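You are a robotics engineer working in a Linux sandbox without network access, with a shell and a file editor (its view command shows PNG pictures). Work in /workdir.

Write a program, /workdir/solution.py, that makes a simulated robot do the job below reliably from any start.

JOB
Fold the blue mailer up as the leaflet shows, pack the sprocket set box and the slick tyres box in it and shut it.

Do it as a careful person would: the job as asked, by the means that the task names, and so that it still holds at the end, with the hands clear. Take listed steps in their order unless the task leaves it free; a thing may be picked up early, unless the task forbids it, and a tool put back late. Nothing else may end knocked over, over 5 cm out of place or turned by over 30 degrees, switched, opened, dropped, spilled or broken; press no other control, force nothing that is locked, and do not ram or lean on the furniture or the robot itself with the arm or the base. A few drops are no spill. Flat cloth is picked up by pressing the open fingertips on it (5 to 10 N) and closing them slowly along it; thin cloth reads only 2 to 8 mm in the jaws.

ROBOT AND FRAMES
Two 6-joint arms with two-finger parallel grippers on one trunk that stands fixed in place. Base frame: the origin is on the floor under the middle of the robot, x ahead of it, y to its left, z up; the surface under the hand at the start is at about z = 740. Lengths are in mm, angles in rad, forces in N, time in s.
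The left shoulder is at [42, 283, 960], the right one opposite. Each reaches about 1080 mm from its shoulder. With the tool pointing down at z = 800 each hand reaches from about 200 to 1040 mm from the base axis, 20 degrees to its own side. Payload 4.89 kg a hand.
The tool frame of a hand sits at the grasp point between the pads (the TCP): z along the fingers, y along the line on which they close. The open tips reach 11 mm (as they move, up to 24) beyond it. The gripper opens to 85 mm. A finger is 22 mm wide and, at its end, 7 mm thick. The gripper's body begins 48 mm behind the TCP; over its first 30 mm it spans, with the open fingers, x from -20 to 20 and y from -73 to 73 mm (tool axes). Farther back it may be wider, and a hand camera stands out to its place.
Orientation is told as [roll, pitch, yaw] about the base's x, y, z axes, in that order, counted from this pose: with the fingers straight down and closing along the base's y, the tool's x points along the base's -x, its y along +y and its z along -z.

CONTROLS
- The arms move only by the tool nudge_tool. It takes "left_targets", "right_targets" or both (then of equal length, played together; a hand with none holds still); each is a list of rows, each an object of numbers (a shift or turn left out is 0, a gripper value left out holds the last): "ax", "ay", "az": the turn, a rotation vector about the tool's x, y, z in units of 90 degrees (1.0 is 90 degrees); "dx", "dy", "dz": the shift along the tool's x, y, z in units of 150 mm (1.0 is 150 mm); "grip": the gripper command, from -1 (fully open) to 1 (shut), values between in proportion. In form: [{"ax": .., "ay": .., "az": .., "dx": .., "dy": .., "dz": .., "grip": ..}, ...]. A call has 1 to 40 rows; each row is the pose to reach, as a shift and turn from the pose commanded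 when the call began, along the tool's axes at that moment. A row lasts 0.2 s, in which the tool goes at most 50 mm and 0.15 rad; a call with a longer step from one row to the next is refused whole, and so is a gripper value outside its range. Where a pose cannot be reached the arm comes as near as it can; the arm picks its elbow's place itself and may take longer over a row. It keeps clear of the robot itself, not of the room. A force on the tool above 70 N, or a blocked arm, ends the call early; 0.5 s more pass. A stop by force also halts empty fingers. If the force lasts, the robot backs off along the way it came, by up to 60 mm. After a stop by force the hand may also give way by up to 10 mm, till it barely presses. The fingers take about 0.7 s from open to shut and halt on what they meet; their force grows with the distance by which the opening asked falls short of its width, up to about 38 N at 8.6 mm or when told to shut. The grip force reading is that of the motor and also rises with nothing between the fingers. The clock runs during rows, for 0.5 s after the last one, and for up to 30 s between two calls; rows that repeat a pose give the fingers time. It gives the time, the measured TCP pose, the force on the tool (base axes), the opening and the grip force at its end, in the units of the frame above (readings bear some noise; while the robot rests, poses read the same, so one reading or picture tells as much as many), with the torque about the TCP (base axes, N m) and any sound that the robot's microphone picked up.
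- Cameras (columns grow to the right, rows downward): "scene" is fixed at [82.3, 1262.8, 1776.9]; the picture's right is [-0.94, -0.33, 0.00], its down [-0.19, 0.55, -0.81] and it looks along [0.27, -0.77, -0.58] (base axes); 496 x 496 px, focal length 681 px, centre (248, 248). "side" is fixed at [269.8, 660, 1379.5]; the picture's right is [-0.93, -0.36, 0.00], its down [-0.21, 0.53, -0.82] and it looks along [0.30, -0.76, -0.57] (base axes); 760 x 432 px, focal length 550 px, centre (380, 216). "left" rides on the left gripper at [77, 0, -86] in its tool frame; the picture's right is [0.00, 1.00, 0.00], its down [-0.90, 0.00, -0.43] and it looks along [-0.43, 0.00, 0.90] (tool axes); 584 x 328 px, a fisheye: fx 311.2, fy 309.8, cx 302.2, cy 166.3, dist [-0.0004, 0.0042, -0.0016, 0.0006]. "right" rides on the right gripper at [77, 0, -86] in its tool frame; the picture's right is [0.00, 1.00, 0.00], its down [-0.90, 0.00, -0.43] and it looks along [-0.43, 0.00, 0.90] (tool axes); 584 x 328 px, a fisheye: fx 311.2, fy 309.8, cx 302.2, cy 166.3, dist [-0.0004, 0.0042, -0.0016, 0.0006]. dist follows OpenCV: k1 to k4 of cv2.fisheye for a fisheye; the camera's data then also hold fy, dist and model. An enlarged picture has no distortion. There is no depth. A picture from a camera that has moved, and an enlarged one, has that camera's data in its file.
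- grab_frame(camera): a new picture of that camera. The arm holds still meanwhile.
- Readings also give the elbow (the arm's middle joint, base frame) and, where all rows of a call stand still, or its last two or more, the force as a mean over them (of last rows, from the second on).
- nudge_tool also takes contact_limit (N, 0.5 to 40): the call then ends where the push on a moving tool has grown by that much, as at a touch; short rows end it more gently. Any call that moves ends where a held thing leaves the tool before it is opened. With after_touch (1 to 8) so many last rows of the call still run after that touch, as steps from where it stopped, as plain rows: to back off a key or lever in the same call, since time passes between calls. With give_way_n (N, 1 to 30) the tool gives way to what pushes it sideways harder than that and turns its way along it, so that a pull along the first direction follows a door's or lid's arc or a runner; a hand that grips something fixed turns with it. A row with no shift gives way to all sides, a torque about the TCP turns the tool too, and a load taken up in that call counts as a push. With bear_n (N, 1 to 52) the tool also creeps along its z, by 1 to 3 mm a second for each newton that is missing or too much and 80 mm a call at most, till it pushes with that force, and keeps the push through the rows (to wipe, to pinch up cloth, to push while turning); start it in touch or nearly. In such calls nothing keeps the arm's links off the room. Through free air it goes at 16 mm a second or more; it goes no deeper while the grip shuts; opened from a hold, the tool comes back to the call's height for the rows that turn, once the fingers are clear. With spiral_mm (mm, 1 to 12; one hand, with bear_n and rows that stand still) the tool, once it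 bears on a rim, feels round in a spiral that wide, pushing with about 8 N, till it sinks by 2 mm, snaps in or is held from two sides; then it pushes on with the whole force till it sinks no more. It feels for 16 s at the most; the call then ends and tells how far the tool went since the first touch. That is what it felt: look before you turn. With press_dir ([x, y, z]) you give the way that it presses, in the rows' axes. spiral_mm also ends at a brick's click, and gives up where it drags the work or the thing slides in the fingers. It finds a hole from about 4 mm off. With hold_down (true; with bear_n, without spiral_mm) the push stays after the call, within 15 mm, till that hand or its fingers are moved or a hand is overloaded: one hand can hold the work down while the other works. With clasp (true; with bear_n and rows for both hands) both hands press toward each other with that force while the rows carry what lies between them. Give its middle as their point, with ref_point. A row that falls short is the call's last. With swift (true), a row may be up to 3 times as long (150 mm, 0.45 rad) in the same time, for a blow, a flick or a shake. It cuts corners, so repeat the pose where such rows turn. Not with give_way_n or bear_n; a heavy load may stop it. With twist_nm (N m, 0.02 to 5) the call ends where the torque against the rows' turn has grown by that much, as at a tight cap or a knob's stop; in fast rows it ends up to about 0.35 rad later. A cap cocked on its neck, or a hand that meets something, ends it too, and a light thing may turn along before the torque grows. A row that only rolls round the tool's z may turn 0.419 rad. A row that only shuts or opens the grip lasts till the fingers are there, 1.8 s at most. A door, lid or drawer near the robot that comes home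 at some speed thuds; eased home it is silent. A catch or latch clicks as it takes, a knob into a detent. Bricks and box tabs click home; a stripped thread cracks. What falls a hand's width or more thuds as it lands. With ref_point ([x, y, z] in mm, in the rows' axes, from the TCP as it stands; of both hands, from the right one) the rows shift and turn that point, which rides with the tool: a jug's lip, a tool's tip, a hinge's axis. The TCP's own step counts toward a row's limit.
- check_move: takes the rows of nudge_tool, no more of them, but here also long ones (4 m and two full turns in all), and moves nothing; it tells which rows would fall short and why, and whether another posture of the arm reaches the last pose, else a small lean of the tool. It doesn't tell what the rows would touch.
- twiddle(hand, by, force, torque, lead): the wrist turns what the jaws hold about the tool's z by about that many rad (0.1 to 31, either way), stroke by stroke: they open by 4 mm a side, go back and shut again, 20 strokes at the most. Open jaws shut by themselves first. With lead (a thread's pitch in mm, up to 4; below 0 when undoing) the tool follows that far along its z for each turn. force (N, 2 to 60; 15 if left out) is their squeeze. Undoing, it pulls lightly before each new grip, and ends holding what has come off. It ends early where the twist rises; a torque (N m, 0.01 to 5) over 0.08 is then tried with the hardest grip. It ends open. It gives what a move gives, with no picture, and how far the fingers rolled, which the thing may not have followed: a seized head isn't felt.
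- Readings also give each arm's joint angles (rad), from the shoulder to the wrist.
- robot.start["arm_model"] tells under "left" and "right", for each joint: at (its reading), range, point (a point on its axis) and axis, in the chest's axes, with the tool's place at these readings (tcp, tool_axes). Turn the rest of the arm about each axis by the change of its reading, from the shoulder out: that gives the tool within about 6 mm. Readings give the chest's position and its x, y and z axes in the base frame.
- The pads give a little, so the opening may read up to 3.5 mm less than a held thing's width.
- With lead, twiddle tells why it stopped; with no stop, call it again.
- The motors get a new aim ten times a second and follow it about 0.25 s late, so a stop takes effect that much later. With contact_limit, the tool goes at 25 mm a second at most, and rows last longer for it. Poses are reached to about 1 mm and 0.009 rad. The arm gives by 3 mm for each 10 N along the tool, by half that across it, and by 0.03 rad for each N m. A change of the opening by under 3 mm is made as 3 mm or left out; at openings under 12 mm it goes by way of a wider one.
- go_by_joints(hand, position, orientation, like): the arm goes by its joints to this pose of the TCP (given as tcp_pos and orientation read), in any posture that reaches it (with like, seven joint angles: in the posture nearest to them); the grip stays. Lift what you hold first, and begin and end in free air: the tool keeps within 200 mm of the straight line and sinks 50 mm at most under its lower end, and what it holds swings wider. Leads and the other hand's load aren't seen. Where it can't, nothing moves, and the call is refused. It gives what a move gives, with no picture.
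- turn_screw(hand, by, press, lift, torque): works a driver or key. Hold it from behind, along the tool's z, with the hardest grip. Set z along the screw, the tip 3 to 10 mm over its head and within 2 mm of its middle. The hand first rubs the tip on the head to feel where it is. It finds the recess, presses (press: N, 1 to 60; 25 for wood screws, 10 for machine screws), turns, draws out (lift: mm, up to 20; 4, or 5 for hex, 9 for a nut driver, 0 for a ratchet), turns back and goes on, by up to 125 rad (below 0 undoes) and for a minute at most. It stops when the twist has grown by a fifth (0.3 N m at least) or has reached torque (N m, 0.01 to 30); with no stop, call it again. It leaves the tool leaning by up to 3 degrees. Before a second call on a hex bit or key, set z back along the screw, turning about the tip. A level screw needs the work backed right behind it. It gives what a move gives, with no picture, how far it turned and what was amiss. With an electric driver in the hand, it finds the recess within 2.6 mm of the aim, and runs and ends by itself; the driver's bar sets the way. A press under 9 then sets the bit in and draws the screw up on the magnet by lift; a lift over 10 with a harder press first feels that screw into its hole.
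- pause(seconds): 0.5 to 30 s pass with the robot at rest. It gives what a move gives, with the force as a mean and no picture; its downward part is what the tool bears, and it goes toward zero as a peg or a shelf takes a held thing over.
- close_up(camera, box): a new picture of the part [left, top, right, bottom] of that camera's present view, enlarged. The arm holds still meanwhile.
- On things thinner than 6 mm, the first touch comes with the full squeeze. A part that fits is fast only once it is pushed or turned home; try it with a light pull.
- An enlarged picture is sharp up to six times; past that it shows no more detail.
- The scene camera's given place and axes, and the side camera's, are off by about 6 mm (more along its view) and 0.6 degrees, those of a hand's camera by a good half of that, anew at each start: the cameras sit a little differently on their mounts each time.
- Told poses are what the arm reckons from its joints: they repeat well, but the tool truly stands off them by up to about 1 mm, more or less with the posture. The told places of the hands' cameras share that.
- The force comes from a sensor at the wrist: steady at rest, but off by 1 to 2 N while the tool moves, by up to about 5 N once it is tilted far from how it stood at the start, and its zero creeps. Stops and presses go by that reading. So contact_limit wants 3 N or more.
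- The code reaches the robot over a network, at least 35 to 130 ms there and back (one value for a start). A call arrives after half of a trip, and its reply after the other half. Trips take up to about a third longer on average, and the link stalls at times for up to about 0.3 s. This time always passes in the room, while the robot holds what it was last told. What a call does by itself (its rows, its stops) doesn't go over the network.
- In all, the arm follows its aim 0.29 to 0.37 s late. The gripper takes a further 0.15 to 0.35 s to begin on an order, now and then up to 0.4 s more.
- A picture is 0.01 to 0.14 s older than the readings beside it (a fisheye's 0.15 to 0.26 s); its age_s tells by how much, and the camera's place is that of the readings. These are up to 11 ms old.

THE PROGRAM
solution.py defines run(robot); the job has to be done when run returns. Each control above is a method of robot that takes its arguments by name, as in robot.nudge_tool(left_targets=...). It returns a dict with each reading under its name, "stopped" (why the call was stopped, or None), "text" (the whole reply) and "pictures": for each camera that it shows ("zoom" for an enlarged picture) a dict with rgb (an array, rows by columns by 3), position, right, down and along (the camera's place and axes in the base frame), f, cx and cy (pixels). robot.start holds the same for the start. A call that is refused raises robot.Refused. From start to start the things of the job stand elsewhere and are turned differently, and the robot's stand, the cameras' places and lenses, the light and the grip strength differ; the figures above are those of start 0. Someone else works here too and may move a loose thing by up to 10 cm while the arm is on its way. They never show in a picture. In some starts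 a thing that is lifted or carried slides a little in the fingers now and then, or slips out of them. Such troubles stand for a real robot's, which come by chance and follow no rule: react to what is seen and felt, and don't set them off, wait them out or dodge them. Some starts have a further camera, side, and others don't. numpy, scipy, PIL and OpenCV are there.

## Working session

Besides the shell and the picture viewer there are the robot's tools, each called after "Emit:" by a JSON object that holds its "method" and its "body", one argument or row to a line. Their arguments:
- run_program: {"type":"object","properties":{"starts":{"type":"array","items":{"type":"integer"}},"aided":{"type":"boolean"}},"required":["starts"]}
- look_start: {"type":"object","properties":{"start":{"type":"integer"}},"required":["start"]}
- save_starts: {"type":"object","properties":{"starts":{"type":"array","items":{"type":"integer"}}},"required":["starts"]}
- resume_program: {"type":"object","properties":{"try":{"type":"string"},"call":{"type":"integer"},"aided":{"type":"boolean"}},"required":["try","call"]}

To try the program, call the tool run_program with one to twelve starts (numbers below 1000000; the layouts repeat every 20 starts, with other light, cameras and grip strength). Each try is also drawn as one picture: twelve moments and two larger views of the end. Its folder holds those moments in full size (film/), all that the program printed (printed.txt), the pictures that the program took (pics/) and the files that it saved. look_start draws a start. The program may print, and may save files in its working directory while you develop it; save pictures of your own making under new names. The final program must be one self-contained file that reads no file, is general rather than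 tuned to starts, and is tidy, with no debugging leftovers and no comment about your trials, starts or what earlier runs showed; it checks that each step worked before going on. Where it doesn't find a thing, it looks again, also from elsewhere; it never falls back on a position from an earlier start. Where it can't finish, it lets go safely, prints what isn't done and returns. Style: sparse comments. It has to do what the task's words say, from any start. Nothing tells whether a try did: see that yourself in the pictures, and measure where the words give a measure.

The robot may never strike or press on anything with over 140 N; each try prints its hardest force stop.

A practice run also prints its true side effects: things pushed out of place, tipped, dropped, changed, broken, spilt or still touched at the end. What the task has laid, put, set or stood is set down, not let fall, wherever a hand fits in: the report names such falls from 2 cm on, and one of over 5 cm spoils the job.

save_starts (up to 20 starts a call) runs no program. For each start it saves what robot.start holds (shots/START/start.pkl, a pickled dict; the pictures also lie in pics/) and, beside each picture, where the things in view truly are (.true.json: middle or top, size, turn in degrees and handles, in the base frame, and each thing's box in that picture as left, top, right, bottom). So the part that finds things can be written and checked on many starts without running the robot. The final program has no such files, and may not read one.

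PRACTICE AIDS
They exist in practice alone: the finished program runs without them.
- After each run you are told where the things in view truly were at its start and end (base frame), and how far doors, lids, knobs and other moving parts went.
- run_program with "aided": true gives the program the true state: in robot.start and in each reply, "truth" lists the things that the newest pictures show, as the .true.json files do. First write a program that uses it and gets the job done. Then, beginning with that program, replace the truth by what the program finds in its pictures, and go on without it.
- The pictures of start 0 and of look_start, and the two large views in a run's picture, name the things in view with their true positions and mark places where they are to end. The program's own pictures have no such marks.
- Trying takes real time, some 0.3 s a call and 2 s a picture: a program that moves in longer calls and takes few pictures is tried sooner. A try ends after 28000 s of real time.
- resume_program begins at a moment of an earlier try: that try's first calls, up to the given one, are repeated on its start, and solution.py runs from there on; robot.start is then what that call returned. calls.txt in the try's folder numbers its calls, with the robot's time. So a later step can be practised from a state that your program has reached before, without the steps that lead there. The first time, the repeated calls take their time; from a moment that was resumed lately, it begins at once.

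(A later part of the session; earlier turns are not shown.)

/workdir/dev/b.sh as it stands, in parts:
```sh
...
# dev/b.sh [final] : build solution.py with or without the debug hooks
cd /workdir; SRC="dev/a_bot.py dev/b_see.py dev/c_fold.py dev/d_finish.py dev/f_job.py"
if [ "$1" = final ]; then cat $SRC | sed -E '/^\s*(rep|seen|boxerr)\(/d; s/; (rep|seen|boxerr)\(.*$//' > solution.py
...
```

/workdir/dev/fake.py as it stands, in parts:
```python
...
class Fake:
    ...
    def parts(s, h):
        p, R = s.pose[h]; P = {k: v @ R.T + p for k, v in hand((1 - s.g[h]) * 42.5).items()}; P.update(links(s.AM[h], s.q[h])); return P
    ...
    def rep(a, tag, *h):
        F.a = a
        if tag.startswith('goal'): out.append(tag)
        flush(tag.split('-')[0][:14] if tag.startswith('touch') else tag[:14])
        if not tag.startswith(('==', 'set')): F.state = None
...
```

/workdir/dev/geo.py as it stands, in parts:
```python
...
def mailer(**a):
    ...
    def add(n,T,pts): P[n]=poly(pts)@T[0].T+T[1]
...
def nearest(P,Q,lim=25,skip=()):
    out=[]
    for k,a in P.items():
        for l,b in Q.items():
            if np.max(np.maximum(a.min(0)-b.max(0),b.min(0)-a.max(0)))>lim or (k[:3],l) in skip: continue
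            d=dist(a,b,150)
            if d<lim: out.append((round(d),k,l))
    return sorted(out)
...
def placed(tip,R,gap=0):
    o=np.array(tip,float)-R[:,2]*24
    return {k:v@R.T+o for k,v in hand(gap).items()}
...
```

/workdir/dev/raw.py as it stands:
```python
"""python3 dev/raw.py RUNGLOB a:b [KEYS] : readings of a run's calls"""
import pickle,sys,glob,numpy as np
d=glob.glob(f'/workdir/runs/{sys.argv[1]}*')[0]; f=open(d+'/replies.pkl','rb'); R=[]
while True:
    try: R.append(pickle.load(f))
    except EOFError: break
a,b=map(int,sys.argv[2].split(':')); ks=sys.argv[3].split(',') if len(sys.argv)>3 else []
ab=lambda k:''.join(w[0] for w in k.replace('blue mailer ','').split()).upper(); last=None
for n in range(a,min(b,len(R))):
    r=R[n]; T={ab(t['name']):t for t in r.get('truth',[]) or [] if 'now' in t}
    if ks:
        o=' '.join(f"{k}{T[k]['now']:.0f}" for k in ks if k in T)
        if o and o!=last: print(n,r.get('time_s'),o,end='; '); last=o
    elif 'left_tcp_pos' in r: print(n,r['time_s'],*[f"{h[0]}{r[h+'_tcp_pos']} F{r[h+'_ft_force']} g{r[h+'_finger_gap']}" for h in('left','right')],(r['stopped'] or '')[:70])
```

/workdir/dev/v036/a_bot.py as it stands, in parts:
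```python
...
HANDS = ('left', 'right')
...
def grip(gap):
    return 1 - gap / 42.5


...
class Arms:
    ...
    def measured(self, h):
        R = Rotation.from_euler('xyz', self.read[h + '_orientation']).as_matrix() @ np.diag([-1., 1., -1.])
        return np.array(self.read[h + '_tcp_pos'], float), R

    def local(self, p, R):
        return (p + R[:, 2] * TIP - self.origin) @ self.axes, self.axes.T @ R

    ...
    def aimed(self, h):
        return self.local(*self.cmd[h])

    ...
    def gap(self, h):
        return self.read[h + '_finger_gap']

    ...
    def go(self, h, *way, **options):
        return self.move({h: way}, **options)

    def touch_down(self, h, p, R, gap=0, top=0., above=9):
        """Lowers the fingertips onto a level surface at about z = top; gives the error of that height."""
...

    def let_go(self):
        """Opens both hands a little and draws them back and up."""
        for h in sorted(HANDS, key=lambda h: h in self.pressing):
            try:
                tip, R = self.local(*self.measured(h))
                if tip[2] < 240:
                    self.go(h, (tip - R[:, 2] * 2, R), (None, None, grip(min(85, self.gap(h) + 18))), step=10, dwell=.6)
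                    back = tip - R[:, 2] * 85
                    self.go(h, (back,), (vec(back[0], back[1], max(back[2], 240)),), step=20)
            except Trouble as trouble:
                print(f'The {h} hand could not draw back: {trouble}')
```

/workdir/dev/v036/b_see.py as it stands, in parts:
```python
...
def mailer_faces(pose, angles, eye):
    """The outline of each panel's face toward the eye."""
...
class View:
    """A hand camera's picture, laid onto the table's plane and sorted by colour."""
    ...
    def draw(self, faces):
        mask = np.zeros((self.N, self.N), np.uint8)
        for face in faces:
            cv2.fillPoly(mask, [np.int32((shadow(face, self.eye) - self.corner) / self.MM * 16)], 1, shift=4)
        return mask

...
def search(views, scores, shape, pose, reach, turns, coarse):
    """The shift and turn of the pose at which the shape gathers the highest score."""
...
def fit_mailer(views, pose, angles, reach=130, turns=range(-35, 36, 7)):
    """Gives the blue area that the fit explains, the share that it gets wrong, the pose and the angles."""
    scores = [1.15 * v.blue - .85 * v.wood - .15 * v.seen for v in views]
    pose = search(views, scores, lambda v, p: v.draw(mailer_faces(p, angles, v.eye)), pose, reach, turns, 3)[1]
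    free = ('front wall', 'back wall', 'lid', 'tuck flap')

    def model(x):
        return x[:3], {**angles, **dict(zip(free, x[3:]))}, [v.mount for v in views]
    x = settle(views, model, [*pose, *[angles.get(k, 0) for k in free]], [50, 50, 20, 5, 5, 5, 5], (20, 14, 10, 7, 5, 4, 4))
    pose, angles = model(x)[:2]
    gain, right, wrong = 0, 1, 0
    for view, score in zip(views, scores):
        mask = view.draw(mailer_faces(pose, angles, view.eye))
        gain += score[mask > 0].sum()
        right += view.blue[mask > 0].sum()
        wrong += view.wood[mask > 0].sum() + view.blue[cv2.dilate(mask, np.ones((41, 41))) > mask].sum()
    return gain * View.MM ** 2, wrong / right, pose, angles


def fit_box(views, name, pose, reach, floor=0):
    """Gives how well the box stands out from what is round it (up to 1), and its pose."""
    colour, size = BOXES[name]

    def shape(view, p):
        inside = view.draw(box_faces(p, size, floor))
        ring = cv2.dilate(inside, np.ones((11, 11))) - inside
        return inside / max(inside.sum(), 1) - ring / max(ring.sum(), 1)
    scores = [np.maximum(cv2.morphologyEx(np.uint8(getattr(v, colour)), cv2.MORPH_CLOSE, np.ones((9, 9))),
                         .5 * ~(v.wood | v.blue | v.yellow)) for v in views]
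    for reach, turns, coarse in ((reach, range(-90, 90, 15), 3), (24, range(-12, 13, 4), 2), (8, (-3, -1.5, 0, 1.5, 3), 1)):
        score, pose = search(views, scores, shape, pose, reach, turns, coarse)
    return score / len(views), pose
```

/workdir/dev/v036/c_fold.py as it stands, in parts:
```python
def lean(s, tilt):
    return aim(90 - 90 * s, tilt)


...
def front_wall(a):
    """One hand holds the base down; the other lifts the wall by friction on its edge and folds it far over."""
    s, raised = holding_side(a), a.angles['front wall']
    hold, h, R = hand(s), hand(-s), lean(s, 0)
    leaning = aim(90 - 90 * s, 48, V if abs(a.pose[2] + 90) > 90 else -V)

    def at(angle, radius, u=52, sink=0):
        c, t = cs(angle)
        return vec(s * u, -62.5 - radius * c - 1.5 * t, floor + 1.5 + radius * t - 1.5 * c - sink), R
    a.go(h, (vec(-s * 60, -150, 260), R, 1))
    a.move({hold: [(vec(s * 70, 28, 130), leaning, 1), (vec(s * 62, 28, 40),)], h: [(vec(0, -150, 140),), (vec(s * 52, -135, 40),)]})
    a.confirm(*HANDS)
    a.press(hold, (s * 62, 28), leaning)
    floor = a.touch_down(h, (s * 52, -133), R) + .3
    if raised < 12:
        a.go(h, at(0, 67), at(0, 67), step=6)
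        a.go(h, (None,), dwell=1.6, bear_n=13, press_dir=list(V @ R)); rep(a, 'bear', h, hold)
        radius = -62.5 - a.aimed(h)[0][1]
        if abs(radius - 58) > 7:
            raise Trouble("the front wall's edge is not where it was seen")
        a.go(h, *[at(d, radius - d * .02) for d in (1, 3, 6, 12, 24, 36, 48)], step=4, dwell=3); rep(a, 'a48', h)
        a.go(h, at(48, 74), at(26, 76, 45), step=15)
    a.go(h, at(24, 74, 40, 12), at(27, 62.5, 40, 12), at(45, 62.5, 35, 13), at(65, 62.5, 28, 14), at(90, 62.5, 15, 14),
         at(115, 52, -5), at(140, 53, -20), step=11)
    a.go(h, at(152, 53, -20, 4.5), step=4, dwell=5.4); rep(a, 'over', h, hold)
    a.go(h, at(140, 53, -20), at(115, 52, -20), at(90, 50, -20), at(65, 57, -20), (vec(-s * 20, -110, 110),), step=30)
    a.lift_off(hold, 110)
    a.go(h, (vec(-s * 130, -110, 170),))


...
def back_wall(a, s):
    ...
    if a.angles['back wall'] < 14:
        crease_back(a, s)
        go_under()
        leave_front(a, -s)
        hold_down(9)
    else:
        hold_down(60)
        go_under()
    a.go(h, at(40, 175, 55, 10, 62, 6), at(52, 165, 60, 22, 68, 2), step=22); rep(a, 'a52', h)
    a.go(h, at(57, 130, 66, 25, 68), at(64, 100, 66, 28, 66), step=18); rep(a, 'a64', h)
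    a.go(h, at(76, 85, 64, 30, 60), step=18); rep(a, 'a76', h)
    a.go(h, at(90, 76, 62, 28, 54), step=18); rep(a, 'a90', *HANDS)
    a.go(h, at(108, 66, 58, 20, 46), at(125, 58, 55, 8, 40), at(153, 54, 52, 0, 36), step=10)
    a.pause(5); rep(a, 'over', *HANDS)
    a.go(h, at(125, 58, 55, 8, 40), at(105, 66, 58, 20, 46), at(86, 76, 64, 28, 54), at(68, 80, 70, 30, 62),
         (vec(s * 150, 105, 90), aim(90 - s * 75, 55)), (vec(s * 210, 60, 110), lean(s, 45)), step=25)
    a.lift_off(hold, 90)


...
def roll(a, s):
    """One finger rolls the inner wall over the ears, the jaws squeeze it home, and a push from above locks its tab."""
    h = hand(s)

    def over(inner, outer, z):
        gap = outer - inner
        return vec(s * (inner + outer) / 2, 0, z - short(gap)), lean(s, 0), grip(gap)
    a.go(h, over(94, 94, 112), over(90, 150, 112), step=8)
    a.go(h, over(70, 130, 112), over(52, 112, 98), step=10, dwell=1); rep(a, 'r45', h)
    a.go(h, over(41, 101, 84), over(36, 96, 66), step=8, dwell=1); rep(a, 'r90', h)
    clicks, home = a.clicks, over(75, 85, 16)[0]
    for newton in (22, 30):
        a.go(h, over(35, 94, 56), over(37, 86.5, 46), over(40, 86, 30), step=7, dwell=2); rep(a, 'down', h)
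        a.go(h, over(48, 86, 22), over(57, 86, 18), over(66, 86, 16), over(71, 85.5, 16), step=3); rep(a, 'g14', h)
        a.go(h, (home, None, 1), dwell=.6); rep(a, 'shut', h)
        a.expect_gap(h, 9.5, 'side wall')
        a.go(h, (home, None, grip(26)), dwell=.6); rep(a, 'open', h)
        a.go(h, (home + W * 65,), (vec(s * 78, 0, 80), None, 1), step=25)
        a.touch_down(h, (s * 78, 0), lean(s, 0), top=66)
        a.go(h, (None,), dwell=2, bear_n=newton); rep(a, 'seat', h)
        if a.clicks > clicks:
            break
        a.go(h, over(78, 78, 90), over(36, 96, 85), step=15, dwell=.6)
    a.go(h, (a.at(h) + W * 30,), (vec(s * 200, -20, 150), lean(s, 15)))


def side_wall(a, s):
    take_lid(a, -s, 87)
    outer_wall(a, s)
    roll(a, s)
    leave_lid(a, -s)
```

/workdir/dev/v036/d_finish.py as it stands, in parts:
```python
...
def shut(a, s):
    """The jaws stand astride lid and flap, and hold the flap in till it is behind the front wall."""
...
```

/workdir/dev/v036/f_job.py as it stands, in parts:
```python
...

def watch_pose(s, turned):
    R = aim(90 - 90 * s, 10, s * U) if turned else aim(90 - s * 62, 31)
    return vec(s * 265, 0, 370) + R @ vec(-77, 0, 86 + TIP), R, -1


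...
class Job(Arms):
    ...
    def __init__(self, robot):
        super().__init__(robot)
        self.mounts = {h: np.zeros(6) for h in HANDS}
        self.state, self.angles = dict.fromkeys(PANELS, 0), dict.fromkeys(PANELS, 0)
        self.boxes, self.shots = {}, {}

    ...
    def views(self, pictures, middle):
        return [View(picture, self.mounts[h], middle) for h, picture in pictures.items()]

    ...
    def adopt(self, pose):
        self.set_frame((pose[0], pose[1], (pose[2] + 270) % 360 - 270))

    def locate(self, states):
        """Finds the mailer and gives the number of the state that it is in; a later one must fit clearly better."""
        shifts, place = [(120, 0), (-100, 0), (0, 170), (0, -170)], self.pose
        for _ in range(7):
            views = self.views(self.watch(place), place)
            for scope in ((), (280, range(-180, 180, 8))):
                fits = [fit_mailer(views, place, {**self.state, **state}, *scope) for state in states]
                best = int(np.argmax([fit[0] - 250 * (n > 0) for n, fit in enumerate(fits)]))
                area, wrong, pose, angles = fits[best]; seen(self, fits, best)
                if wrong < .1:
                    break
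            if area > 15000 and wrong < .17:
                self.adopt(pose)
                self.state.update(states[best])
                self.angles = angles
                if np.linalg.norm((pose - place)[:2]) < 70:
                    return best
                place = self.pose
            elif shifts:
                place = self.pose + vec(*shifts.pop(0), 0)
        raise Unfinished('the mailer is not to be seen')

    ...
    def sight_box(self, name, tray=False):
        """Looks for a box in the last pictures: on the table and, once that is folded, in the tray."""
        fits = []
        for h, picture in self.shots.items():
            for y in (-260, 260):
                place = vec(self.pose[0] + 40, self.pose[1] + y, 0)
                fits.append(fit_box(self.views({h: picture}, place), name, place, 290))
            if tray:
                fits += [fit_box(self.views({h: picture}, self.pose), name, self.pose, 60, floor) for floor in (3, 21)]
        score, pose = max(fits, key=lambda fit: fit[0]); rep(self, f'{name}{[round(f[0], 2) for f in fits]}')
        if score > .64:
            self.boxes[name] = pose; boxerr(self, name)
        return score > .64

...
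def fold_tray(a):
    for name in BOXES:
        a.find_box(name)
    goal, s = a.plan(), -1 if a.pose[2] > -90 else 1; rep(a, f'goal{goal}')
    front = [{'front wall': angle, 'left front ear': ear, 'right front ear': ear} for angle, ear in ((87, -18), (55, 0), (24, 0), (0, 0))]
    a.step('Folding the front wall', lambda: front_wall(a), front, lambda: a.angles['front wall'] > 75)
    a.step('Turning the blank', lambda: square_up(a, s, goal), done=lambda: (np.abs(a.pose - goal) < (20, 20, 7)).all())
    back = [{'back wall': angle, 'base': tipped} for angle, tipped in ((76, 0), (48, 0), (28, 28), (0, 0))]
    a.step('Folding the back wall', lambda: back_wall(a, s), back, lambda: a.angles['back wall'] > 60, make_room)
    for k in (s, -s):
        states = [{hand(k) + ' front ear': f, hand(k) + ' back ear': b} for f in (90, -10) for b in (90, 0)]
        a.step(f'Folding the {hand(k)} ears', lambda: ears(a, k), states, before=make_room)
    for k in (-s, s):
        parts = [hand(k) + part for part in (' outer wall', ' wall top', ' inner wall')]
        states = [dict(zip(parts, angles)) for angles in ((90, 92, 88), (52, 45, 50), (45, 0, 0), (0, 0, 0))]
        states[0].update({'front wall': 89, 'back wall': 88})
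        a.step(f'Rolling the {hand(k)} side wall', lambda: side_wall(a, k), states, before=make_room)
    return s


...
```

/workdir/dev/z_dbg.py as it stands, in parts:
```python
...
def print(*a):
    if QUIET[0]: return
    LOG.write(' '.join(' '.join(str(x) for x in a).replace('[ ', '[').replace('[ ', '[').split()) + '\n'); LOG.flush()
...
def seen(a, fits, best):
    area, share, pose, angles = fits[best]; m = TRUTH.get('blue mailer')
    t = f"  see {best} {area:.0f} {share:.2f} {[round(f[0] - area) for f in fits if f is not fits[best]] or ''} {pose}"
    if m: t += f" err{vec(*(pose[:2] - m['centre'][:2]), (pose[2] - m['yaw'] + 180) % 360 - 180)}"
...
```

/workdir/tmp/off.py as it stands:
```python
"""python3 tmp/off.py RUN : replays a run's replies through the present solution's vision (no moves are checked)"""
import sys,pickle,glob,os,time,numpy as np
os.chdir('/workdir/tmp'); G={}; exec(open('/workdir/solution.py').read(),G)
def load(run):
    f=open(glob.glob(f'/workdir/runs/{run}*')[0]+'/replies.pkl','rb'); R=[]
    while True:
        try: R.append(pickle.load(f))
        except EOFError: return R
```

```bash
cd /workdir; for d in runs/03[3567]*; do echo -n "$d "; grep -E '^(a52|a64|a76|a90) ' $d/log.txt | sed -E 's/ #[0-9]+ t[0-9]+//; s/[LR]\[-?1[34][0-9].[^g]*g[0-9.]+//' | sed -E 's/^(a..) +[LR]\[ ?(-?[0-9.]+)[^]]*\] (F\[[^]]*\]) +(M\[[^]]*\]).*/\1 \2 \3\4/' | tr '\n' ' '; echo; done | cut -c6-
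cat > tmp/c2.py <<'E'
exec(open('/workdir/tmp/off.py').read()); sys.path.insert(0,'/workdir/dev'); from geo import *
vec,aim,on_panel,V=G['vec'],G['aim'],G['on_panel'],G['V']
def at(angle,radius,u,az,tilt,clear=0): return on_panel(vec(u,51.5,1.5),V,angle,radius,aim(az,tilt),clear)
def test(ws):
  for w in ws:
    p,R,_=at(*w); P=placed(p,R); M=mailer(FW=87,BW=w[0]); th=np.radians(w[0]); n=vec(0,np.sin(th),-np.cos(th))
    pad=np.vstack([P['pad+'],P['pad-']]); d=(pad-vec(0,51.5,1.5))@n-1.5; c=pad[np.argsort(d)[:3]]
    print(w,[(round(x,1),round(u)) for x,u in zip(np.sort(d)[:3]-(w[5] if len(w)>5 else 0),c[:,0])],[x for x in nearest({k:v for k,v in P.items() if k[:3]!='pad'},{**M,**TABLE},12)][:3])
test(eval(sys.argv[1]))
E
python3 tmp/c2.py "[(31,178,53,6,57,7),(40,175,55,10,62,6),(52,165,60,22,68,2),(57,130,66,25,68),(64,100,66,28,66),(76,85,64,30,60),(90,76,62,28,54),(108,66,58,20,46),(125,58,55,8,40),(145,54,52,0,36),(57,130,56,25,68),(64,100,56,28,66),(76,85,56,30,60),(90,76,56,28,54),(57,130,56,32,68),(64,100,56,36,66),(76,85,56,38,60),(90,76,56,32,54)]"
```

```text
033_start0 a52 -59.7 F[-1 0 -1]M[1 -3 2] a64 -65.8 F[-1 3 0]M[1 -3 2] a76 -64.6 F[-1 3 0]M[1 -3 2] a90 -59.2 F[0 3 -1]M[1 -3 2] 
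035_start37 a52 -60.1 F[2 1 0]M[4 -5 2] a64 -65.1 F[0 2 0]M[4 -5 2] a76 -65.3 F[-3 3 2]M[4 -5 2] a90 -59.1 F[0 3 1]M[4 -5 2] 
036_start32 a52 -59.7 F[1 1 -3]M[3 -4 2] a64 -65.6 F[-2 3 -2]M[3 -4 2] a76 -64.5 F[-1 2 -2]M[3 -4 2] a90 -59.4 F[-1 3 -2]M[3 -4 2] 
036_start34 a52 59.5 F[-1 1 0]M[0 -2 2] a64 64.9 F[-1 2 0]M[0 -2 2] a76 64.6 F[-2 2 -1]M[0 -2 2] a90 59.8 F[-1 2 -1]M[0 -2 2] 
037_start16 a52 -59.5 F[1 -2 -2]M[1 -2 2] a64 -65.6 F[1 0 -2]M[1 -2 2] a76 -64.7 F[0 0 -1]M[1 -2 2] a90 -59.8 F[-1 1 -1]M[1 -2 2] 
037_start21 a52 -59.7 F[0 3 3]M[2 -2 2] a64 -65.9 F[-1 5 4]M[2 -2 2] a76 -64.2 F[-1 4 3]M[2 -2 2] a90 -59.6 F[-1 4 3]M[2 -2 2] 
037_start22 a52 59.3 F[0 2 -1]M[-3 -3 2] a64 65.6 F[0 4 1]M[-3 -3 2] a76 64.5 F[0 4 1]M[-3 -3 2] a90 59.3 F[1 4 0]M[-3 -3 2] 
037_start24 a52 -60. F[0 1 1]M[1 -2 2] a64 -64.5 F[1 2 0]M[1 -2 2] a76 -64.3 F[1 3 1]M[1 -2 2] a90 -59.5 F[0 2 0]M[1 -2 2] 
037_start31 a52 60. F[0 0 1]M[0 -3 2] a64 66. F[0 0 2]M[0 -3 2] a76 65.4 F[0 2 2]M[0 -3 2] a90 59.6 F[2 2 1]M[0 -3 2] 
037_start35 a52 59.8 F[1 1 -3]M[-2 -3 2] a64 67.2 F[6 9 10]M[-3 -6 1] a76 73.4 F[24 19 31]M[-6 -12 1] a90 58.9 F[2 1 -2]M[-6 -11 2] 
(31, 178, 53, 6, 57, 7) [(np.float64(-15.8), 84), (np.float64(-10.6), 88), (np.float64(-10.6), 88)] [(10, 'fol+', 'TF')]
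(40, 175, 55, 10, 62, 6) [(np.float64(-9.8), 88), (np.float64(-4.9), 91), (np.float64(-4.9), 91)] []
(52, 165, 60, 22, 68, 2) [(np.float64(0.0), 60), (np.float64(1.6), 92), (np.float64(4.1), 63)] []
(57, 130, 66, 25, 68) [(np.float64(0.0), 66), (np.float64(3.6), 69), (np.float64(3.6), 69)] [(1, 'spr+', 'RLW'), (3, 'spr-', 'RLW'), (4, 'fol+', 'RLW')]
(64, 100, 66, 28, 66) [(np.float64(-0.0), 66), (np.float64(2.9), 69), (np.float64(2.9), 69)] [(0, 'cou+', 'RLW'), (0, 'fol+', 'RLW'), (0, 'spr+', 'RLW')]
(76, 85, 64, 30, 60) [(np.float64(-0.0), 64), (np.float64(1.5), 68), (np.float64(1.5), 68)] [(3, 'spr+', 'RLW'), (6, 'spr-', 'RLW'), (7, 'cou+', 'RLW')]
(90, 76, 62, 28, 54) [(np.float64(-0.0), 57), (np.float64(-0.0), 62), (np.float64(-0.0), 62)] [(6, 'spr+', 'RLW'), (6, 'spr-', 'RLW')]
(108, 66, 58, 20, 46) [(np.float64(0.0), 58), (np.float64(1.6), 53), (np.float64(1.6), 53)] [(10, 'spr-', 'RLW')]
(125, 58, 55, 8, 40) [(np.float64(-0.0), 55), (np.float64(2.7), 49), (np.float64(2.7), 49)] []
(145, 54, 52, 0, 36) [(np.float64(0.0), 52), (np.float64(3.5), 46), (np.float64(3.5), 46)] []
(57, 130, 56, 25, 68) [(np.float64(0.0), 56), (np.float64(3.6), 59), (np.float64(3.6), 59)] [(0, 'spr+', 'RLW'), (2, 'fol+', 'RLW'), (3, 'spr-', 'RLW')]
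(64, 100, 56, 28, 66) [(np.float64(-0.0), 56), (np.float64(2.9), 59), (np.float64(2.9), 59)] [(0, 'cou+', 'RLW'), (0, 'fol+', 'RLW'), (0, 'spr+', 'RLW')]
(76, 85, 56, 30, 60) [(np.float64(-0.0), 56), (np.float64(1.5), 60), (np.float64(1.5), 60)] [(3, 'spr+', 'RLW'), (6, 'spr-', 'RLW'), (7, 'cou+', 'RLW')]
(90, 76, 56, 28, 54) [(np.float64(-0.0), 51), (np.float64(-0.0), 56), (np.float64(-0.0), 56)] [(7, 'spr+', 'RLW'), (7, 'spr-', 'RLW'), (11, 'spr+', 'L')]
(57, 130, 56, 32, 68) [(np.float64(-0.0), 56), (np.float64(3.6), 59), (np.float64(3.6), 59)] [(1, 'spr+', 'RLW'), (5, 'fol+', 'RLW'), (7, 'spr-', 'RLW')]
(64, 100, 56, 36, 66) [(np.float64(-0.0), 56), (np.float64(2.8), 60), (np.float64(2.8), 60)] [(3, 'spr+', 'RLW'), (4, 'cou+', 'RLW'), (4, 'fol+', 'RLW')]
(76, 85, 56, 38, 60) [(np.float64(0.0), 56), (np.float64(1.4), 60), (np.float64(1.4), 60)] [(7, 'spr+', 'RLW'), (10, 'spr-', 'RLW'), (12, 'fol+', 'RLW')]
(90, 76, 56, 32, 54) [(np.float64(0.0), 51), (np.float64(0.0), 56), (np.float64(0.0), 56)] [(9, 'spr+', 'RLW'), (9, 'spr-', 'RLW'), (11, 'spr+', 'L')]
```

```bash
cd /workdir; cat > dev/sub.py <<'E'
def sub(f,a,b):
    f='/workdir/dev/'+f; s=open(f).read(); assert s.count(a)==1,(f,a,s.count(a)); open(f,'w').write(s.replace(a,b))
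def between(f,a,b,new):
    f='/workdir/dev/'+f; s=open(f).read(); i=s.index(a); j=s.index(b,i) if b else len(s); open(f,'w').write(s[:i]+new+s[j:])
E
python3 - <<'E'
exec(open('/workdir/dev/sub.py').read())
f='c_fold.py'
sub(f,'''    floor = a.touch_down(h, (s * 52, -133), R) + .3
''','''    floor = a.touch_down(h, (s * 52, -100), R, top=3) + .6 if raised < 12 else 0
''')
sub(f,'''        a.go(h, at(0, 67), at(0, 67), step=6)
''','''        a.go(h, (a.aimed(h)[0] + W * 6,), (at(0, 68)[0] + W * 8,), at(0, 68), step=12, dwell=.2)
''')
sub(f,'''at(57, 130, 66, 25, 68), at(64, 100, 66, 28, 66), step=18)''','''at(57, 130, 58, 30, 68), at(64, 100, 58, 34, 66), step=18)''')
sub(f,'''at(52, 165, 60, 22, 68, 2)''','''at(52, 165, 56, 22, 68, 2)''')
sub(f,'''at(76, 85, 64, 30, 60), step=18)''','''at(76, 85, 58, 34, 60), step=18)''')
sub(f,'''a.go(h, at(90, 76, 62, 28, 54), step=18)''','''a.go(h, at(90, 76, 58, 30, 54), step=18)''')
between(f,'    clicks, home = a.clicks','def side_wall','''    clicks, home = a.clicks, over(75, 85, 22)[0]
    for newton in (22, 30):
        a.go(h, over(35, 94, 56), over(37, 86.5, 46), over(40, 86, 30), step=7, dwell=2); rep(a, 'down', h)
        a.go(h, over(48, 86, 25), over(57, 86, 22), over(66, 86, 22), over(71, 85.5, 22), step=3); rep(a, 'g14', h)
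        for z in (0, 3, 6):
            a.go(h, (home + W * z, None, 1), dwell=.6); rep(a, 'squeeze', h)
            if a.gap(h) < 12:
                break
        a.go(h, (None, None, grip(26)), dwell=.6); rep(a, 'open', h)
        a.go(h, (home + W * 60,), (vec(s * 78, 0, 80), None, 1), step=25)
        a.touch_down(h, (s * 78, 0), lean(s, 0), top=66)
        a.go(h, (None,), dwell=2, bear_n=newton); rep(a, 'seat', h)
        if a.clicks > clicks:
            a.locked.add(s)
            break
        a.go(h, over(78, 78, 90), over(36, 96, 85), step=15, dwell=.6)
    a.go(h, (a.at(h) + W * 30,), (vec(s * 200, -20, 150), lean(s, 15)))


''')

f='a_bot.py'
between(f,'    def let_go(self):',None,'''    def let_go(self):
        """Sets down and lets go of what the hands hold, and draws them back and up."""
        for h in sorted(HANDS, key=lambda h: h in self.pressing):
            try:
                tip, R = self.local(*self.measured(h))
                if self.gap(h) > 1.5 and self.grip[h] > grip(self.gap(h) - 1.5):
                    self.go(h, (tip, R), (vec(tip[0], tip[1], -5),), step=5, contact_limit=4)
                    tip = self.at(h)
                    self.go(h, (tip + W,), (None, None, grip(min(85, self.gap(h) + 18))), dwell=.6)
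                if tip[2] < 240:
                    back = tip - R[:, 2] * 85
                    self.go(h, (back, R), (vec(back[0], back[1], max(back[2], 240)),), step=20)
            except Trouble as trouble:
                print(f'The {h} hand could not draw back: {trouble}')
''')

f='b_see.py'
between(f,'''    pose = search(views, scores, lambda v, p: v.draw''','''    def model(x):''','''    free = ('front wall', 'back wall', 'lid', 'tuck flap')
    angles = {**dict.fromkeys(free, 0), **angles}

    def gain(angles):
        return sum(score[v.draw(mailer_faces(pose, angles, v.eye)) > 0].sum() for v, score in zip(views, scores))

    def shape(view, p):
        return view.draw(mailer_faces(p, angles, view.eye))
    pose = search(views, scores, shape, pose, reach, turns, 3)[1]
    if angles['back wall'] > 40:
        for panel, most in (('back wall', 20), ('lid', 8), ('back wall', 8)):
            angles = max(({**angles, panel: angles[panel] + d} for d in range(-most, most + 1, 4)), key=gain)
            pose = search(views, scores, shape, pose, 24, (-3, 0, 3), 2)[1]

''')
sub(f,"*[angles.get(k, 0) for k in free]]","*[angles[k] for k in free]]")
between(f,"    gain, right, wrong = 0, 1, 0","def fit_box",'''    right, wrong = 1, 0
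    for view in views:
        mask = shape(view, pose)
        right += view.blue[mask > 0].sum()
        wrong += view.wood[mask > 0].sum() + view.blue[cv2.dilate(mask, np.ones((41, 41))) > mask].sum()
    return gain(angles) * View.MM ** 2, wrong / right, pose, angles


''')

f='f_job.py'
between(f,"            for scope in ((), (280","                self.adopt(pose)",'''            fits = [fit_mailer(views, place, {**self.state, **state}) for state in states]
            if max(fits, key=first)[1] > .1:
                fits = [max(fit, fit_mailer(views, place, {**self.state, **state}, 280, range(-180, 180, 8)), key=first)
                        for fit, state in zip(fits, states)]
            best = int(np.argmax([fit[0] - 250 * (n > 0) for n, fit in enumerate(fits)]))
            area, wrong, pose, angles = fits[best]; seen(self, fits, best)
            if area > 15000 and wrong < .3:
''')
sub(f,"def watch_pose(","def first(fit):\n    return fit[0]\n\n\ndef watch_pose(")
sub(f,"max(fits, key=lambda fit: fit[0]); rep","max(fits, key=first); rep")
sub(f,"self.boxes, self.shots = {}, {}","self.boxes, self.shots, self.locked = {}, {}, set()")
sub(f,"""lambda: side_wall(a, k), states, before=make_room)""","""lambda: side_wall(a, k), states,
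               lambda: k in a.locked and a.angles[parts[0]] == 90, make_room)""")
sub('fake.py',"radius","radius") if 0 else None
E
dev/b.sh; cat > tmp/t3.py <<'E'
"""locate-like refit of recorded watch pictures, with the nominal state of each step"""
exec(open('/workdir/tmp/off.py').read()); import re
run=sys.argv[1]; R=load(run); log=open(glob.glob(f'/workdir/runs/{run}*')[0]+'/log.txt').read()
class Rb: start=R[0]
a=G['Job'](Rb); m=np.array(re.search(r'mounts\[(.*?)\]',log).group(1).split(),float); a.mounts={'left':m[:6],'right':m[6:]}
G['print']=lambda *a: print(*a)
n=int(sys.argv[2]); base=eval(sys.argv[3]); states=eval(sys.argv[4])
for r in R[:n+1]: G['upd'](r)
T=G['TRUTH']['blue mailer']; pose=np.array([*T['centre'][:2],T['yaw']])+(2,-3,1)
V=a.views({**R[n-1]['pictures'],**R[n]['pictures']},pose); t=time.process_time()
fits=[G['fit_mailer'](V,pose,{**base,**s}) for s in states]; G['seen'](a,fits,int(np.argmax([f[0] for f in fits]))); print(time.process_time()-t)
E
python3 tmp/t3.py 037_start35 95 "{'front wall':87,'back wall':76,'left front ear':-18}" "[{'right front ear':f,'right back ear':b} for f in (90,-10) for b in (90,0)]"
python3 tmp/t3.py 037_start35 76 "{'front wall':87,'back wall':76,'left front ear':-18}" "[{'right front ear':f,'right back ear':b} for f in (90,-10) for b in (90,0)]"
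python3 dev/fake.py 0 2 11 12 14 16 10 18 | sed -E 's/; (set|released): [^;]*//g; s/; ear: [^;]*//g'
```

```text
built
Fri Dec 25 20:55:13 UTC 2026
  see 0 188885 0.07 [-1940, -924, -2881] [407.3   5.7 -91.8] err[0.3 0.7 0.2] FW90/89 BW66/68 L-7/-9 TF-1/0
0.5794191
  see 3 198884 0.03 [-1534, -394, -1144] [407.9   5.4 -91.4] err[-0.1  0.4 -0.4] FW89/88 BW75/76 L-8/-9 TF-1/0
0.5764478300000001
== 0 t486 n199 goal[405. -20. -90.]; The mailer is folded, packed and shut.
== 2 t488 n199 goal[400. -15. -90.]; confirm: LR26(cou-/drv+); down: lE8(cou-/sproc); The mailer is folded, packed and shut.
== 11 t486 n199 goal[400. -25. -90.]; The mailer is folded, packed and shut.
== 12 t489 n199 goal[400.  25. -90.]; under: lE5(plug/leaf); down: rE10(cou+/slick); down: lE13(cou-/sproc); The mailer is folded, packed and shut.
== 14 t490 n199 goal[620.   5. -90.]; The mailer is folded, packed and shut.
== 16 t486 n199 goal[ 490. -130.  -90.]; The mailer is folded, packed and shut.
== 10 t486 n199 goal[545. -55. -90.]; The mailer is folded, packed and shut.
== 18 t485 n199 goal[560. -55. -90.]; The mailer is folded, packed and shut.
```

```bash
cd /workdir
cat > dev/stat.sh <<'E'
#!/bin/bash
# dev/stat.sh TRY : troubles, retries and the end state of each start of a try
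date; for d in /workdir/runs/$1*; do echo "${d##*/} steps $(grep -c '^==' $d/log.txt) seats $(grep -c '^seat' $d/log.txt) sq $(grep -c '^squeeze' $d/log.txt) | $(grep -E '^[A-Z][a-z].*:|not done|folded, packed|^!' $d/log.txt | grep -v -e 'heard: click' -e 'held thing left the tool; the' | sed 's/The mailer is folded, packed and shut./OK/' | cut -c1-130 | tr '\n' '|') $(grep -i -A3 traceback $d/printed.txt | tail -1)"; done
E
chmod +x dev/stat.sh
```

```text
(no output)
```

Emit:
{"method": "run_program", "body": {
  "starts": [43,45,46,47,48,49,50,58,59,53,35,31],
  "aided": true
}}

```text
start 43: the program ran to its end; ended at 522 s after 248 calls; force stops 0; side effects: none; picture: runs/038_start43/film.png
truly, at the start (base frame, mm): blue mailer middle [460.0, 57.0, 741.0], turned -100.0 degrees; sprocket set box middle [528.0, 359.0, 749.0], turned 138.0 degrees; blue mailer inside top [464.0, 56.0, 743.0], turned -100.0 degrees; slick tyres box middle [587.0, -302.0, 749.0], turned -169.0 degrees; blue mailer left inner wall middle [491.0, 238.0, 741.0], turned to -0.0 degrees (shut 90.0, open 0.0); blue mailer left wall top middle [485.0, 205.0, 741.0], turned to -0.0 degrees (shut 90.0, open 0.0); blue mailer left back ear middle [558.0, 144.0, 741.0], turned to 0.0 degrees (shut 90.0, open 0.0); blue mailer left lid wing middle [638.0, 123.0, 741.0], turned to 0.0 degrees (shut 90.0, open 0.0); blue mailer left outer wall middle [479.0, 170.0, 741.0], turned to -0.0 degrees (shut 90.0, open 0.0); blue mailer left front ear middle [397.0, 172.0, 741.0], turned to -0.0 degrees (shut 90.0, open 0.0); blue mailer right lid wing middle [606.0, -64.0, 741.0], turned to 0.0 degrees (shut 90.0, open 0.0); blue mailer right back ear middle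 [523.0, -58.0, 741.0], turned to 0.0 degrees (shut 90.0, open 0.0); blue mailer back wall middle [542.0, 43.0, 741.0], turned to -0.0 degrees (shut 90.0, open 0.0); blue mailer right inner wall middle [429.0, -124.0, 741.0], turned to -0.0 degrees (shut 90.0, open 0.0); blue mailer lid middle [622.0, 29.0, 741.0], turned to -0.0 degrees (shut 90.0, open 0.0); blue mailer right wall top middle [435.0, -91.0, 741.0], turned to -0.0 degrees (shut 90.0, open 0.0)
truly, at the end (base frame, mm): blue mailer middle [450.0, 0.0, 741.0], turned -90.0 degrees; sprocket set box middle [456.0, -35.0, 752.0], turned -178.0 degrees; blue mailer inside top [454.0, 0.0, 743.0], turned -90.0 degrees; slick tyres box middle [451.0, 34.0, 752.0], turned -180.0 degrees; blue mailer right wall top middle [450.0, -80.0, 804.0], turned to 94.3 degrees (shut 90.0, open 0.0); blue mailer left wall top middle [449.0, 80.0, 804.0], turned to 94.1 degrees (shut 90.0, open 0.0); blue mailer right back ear middle [478.0, -80.0, 771.0], turned to 89.5 degrees (shut 90.0, open 0.0); blue mailer right outer wall middle [450.0, -83.0, 773.0], turned to 89.6 degrees (shut 90.0, open 0.0); blue mailer right lid wing middle [452.0, -71.0, 779.0], turned to 93.1 degrees (shut 90.0, open 0.0); blue mailer left back ear middle [477.0, 80.0, 771.0], turned to 89.7 degrees (shut 90.0, open 0.0); blue mailer left outer wall middle [449.0, 84.0, 773.0], turned to 89.6 degrees (shut 90.0, open 0.0); blue mailer left lid wing middle [451.0, 71.0, 779.0], turned to 93.7 degrees (shut 90.0, open 0.0); blue mailer right inner wall middle [450.0, -76.0, 773.0], turned to 85.0 degrees (shut 90.0, open 0.0); blue mailer left inner wall middle [449.0, 77.0, 773.0], turned to 85.3 degrees (shut 90.0, open 0.0); blue mailer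 right front ear middle [421.0, -80.0, 772.0], turned to 89.4 degrees (shut 90.0, open 0.0); blue mailer left front ear middle [420.0, 80.0, 772.0], turned to 89.7 degrees (shut 90.0, open 0.0)
truly, parts that move: blue mailer left inner wall turns from 90 (shut) to 0 (open) degrees: -0 at the start, -0 to 109.2 on the way, 85.3 at the end; blue mailer left wall top turns from 90 (shut) to 0 (open) degrees: -0 at the start, -1.2 to 97.7 on the way, 94.1 at the end; blue mailer left back ear turns from 90 (shut) to 0 (open) degrees: 0 at the start, -18.9 to 159.5 on the way, 89.7 at the end; blue mailer left lid wing turns from 90 (shut) to 0 (open) degrees: 0 at the start, -0.1 to 161.8 on the way, 93.7 at the end; blue mailer left outer wall turns from 90 (shut) to 0 (open) degrees: -0 at the start, -0 to 90.5 on the way, 89.6 at the end; blue mailer left front ear turns from 90 (shut) to 0 (open) degrees: -0 at the start, -43.3 to 159.2 on the way, 89.7 at the end; blue mailer right lid wing turns from 90 (shut) to 0 (open) degrees: 0 at the start, -0.4 to 161.1 on the way, 93.1 at the end; blue mailer right back ear turns from 90 (shut) to 0 (open) degrees: 0 at the start, -18.9 to 155.9 on the way, 89.5 at the end

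start 45: the program ran to its end; ended at 529 s after 247 calls; force stops 0; side effects: none; picture: runs/038_start45/film.png
truly, at the start (base frame, mm): blue mailer middle [534.0, 90.0, 741.0], turned -112.0 degrees; sprocket set box middle [636.0, 382.0, 749.0], turned -43.0 degrees; blue mailer inside top [538.0, 89.0, 743.0], turned -112.0 degrees; slick tyres box middle [626.0, -325.0, 749.0], turned 13.0 degrees; blue mailer right inner wall middle [465.0, -80.0, 741.0], turned to -0.0 degrees (shut 90.0, open 0.0); blue mailer right wall top middle [478.0, -49.0, 741.0], turned to -0.0 degrees (shut 90.0, open 0.0); blue mailer right back ear middle [571.0, -36.0, 741.0], turned to 0.0 degrees (shut 90.0, open 0.0); blue mailer right outer wall middle [491.0, -16.0, 741.0], turned to -0.0 degrees (shut 90.0, open 0.0); blue mailer right lid wing middle [650.0, -60.0, 741.0], turned to 0.0 degrees (shut 90.0, open 0.0); blue mailer left inner wall middle [603.0, 260.0, 741.0], turned to -0.0 degrees (shut 90.0, open 0.0); blue mailer left wall top middle [591.0, 229.0, 741.0], turned to -0.0 degrees (shut 90.0, open 0.0); blue mailer left outer wall middle [577.0, 197.0, 741.0], turned to -0.0 degrees (shut 90.0, open 0.0); blue mailer right front ear middle [420.0, 26.0, 741.0], turned to -0.0 degrees (shut 90.0, open 0.0); blue mailer left front ear middle [497.0, 216.0, 741.0], turned to -0.0 degrees (shut 90.0, open 0.0); blue mailer left back ear middle [648.0, 154.0, 741.0], turned to 0.0 degrees (shut 90.0, open 0.0); blue mailer back wall middle [611.0, 59.0, 741.0], turned to -0.0 degrees (shut 90.0, open 0.0)
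truly, at the end (base frame, mm): blue mailer middle [514.0, 0.0, 741.0], turned -90.0 degrees; sprocket set box middle [517.0, -36.0, 752.0], turned 1.0 degrees; blue mailer inside top [518.0, 0.0, 743.0], turned -90.0 degrees; slick tyres box middle [517.0, 33.0, 752.0], turned 0.0 degrees; blue mailer right wall top middle [514.0, -80.0, 804.0], turned to 93.7 degrees (shut 90.0, open 0.0); blue mailer left wall top middle [514.0, 80.0, 804.0], turned to 93.6 degrees (shut 90.0, open 0.0); blue mailer right back ear middle [542.0, -80.0, 771.0], turned to 89.5 degrees (shut 90.0, open 0.0); blue mailer left back ear middle [542.0, 80.0, 771.0], turned to 89.9 degrees (shut 90.0, open 0.0); blue mailer right outer wall middle [514.0, -84.0, 773.0], turned to 89.6 degrees (shut 90.0, open 0.0); blue mailer left outer wall middle [514.0, 83.0, 773.0], turned to 89.6 degrees (shut 90.0, open 0.0); blue mailer right lid wing middle [515.0, -71.0, 779.0], turned to 94.0 degrees (shut 90.0, open 0.0); blue mailer left lid wing middle [516.0, 71.0, 779.0], turned to 93.0 degrees (shut 90.0, open 0.0); blue mailer right inner wall middle [514.0, -77.0, 773.0], turned to 85.7 degrees (shut 90.0, open 0.0); blue mailer left inner wall middle [514.0, 76.0, 773.0], turned to 85.7 degrees (shut 90.0, open 0.0); blue mailer right front ear middle [484.0, -80.0, 772.0], turned to 89.4 degrees (shut 90.0, open 0.0); blue mailer left front ear middle [485.0, 80.0, 772.0], turned to 89.8 degrees (shut 90.0, open 0.0)
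truly, parts that move: blue mailer right inner wall turns from 90 (shut) to 0 (open) degrees: -0 at the start, -0 to 110.8 on the way, 85.7 at the end; blue mailer right wall top turns from 90 (shut) to 0 (open) degrees: -0 at the start, -0 to 98.5 on the way, 93.7 at the end; blue mailer right back ear turns from 90 (shut) to 0 (open) degrees: 0 at the start, -18.5 to 152.7 on the way, 89.5 at the end; blue mailer right outer wall turns from 90 (shut) to 0 (open) degrees: -0 at the start, -0 to 90.4 on the way, 89.6 at the end; blue mailer right lid wing turns from 90 (shut) to 0 (open) degrees: 0 at the start, -0.2 to 162.2 on the way, 94 at the end; blue mailer left inner wall turns from 90 (shut) to 0 (open) degrees: -0 at the start, -0 to 109.6 on the way, 85.7 at the end; blue mailer left wall top turns from 90 (shut) to 0 (open) degrees: -0 at the start, -1.6 to 96.6 on the way, 93.6 at the end; blue mailer left outer wall turns from 90 (shut) to 0 (open) degrees: -0 at the start, -0.1 to 90.5 on the way, 89.6 at the end

start 46: the program ran to its end; ended at 526 s after 245 calls; force stops 0; side effects: none; picture: runs/038_start46/film.png
truly, at the start (base frame, mm): blue mailer middle [582.0, -36.0, 741.0], turned -106.0 degrees; sprocket set box middle [617.0, 267.0, 749.0], turned 63.0 degrees; blue mailer inside top [585.0, -37.0, 743.0], turned -106.0 degrees; slick tyres box middle [609.0, -387.0, 749.0], turned 21.0 degrees; blue mailer left inner wall middle [633.0, 140.0, 741.0], turned to -0.0 degrees (shut 90.0, open 0.0); blue mailer left wall top middle [623.0, 108.0, 741.0], turned to -0.0 degrees (shut 90.0, open 0.0); blue mailer left front ear middle [532.0, 85.0, 741.0], turned to -0.0 degrees (shut 90.0, open 0.0);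 orange club t-shirt middle [765.0, -634.0, 773.0], its own corners (two of the hem, then the upper outer ends) [[699.0, -637.0, 741.0], [756.0, -639.0, 741.0], [793.0, -733.0, 741.0], [708.0, -556.0, 746.0]], the middle of its top edge [847.0, -640.0, 742.0], 20% lying open; blue mailer left outer wall middle [614.0, 74.0, 741.0], turned to -0.0 degrees (shut 90.0, open 0.0); blue mailer right inner wall middle [531.0, -213.0, 741.0], turned to -0.0 degrees (shut 90.0, open 0.0); blue mailer right lid wing middle [713.0, -173.0, 741.0], turned to 0.0 degrees (shut 90.0, open 0.0); blue mailer right back ear middle [632.0, -157.0, 741.0], turned to 0.0 degrees (shut 90.0, open 0.0); blue mailer right wall top middle [540.0, -180.0, 741.0], turned to -0.0 degrees (shut 90.0, open 0.0); blue mailer left back ear middle [688.0, 40.0, 741.0], turned to 0.0 degrees (shut 90.0, open 0.0); blue mailer right outer wall middle [550.0, -147.0, 741.0], turned to -0.0 degrees (shut 90.0, open 0.0); blue mailer front wall middle [502.0, -13.0, 741.0], turned to 0.0 degrees (shut 90.0, open 0.0)
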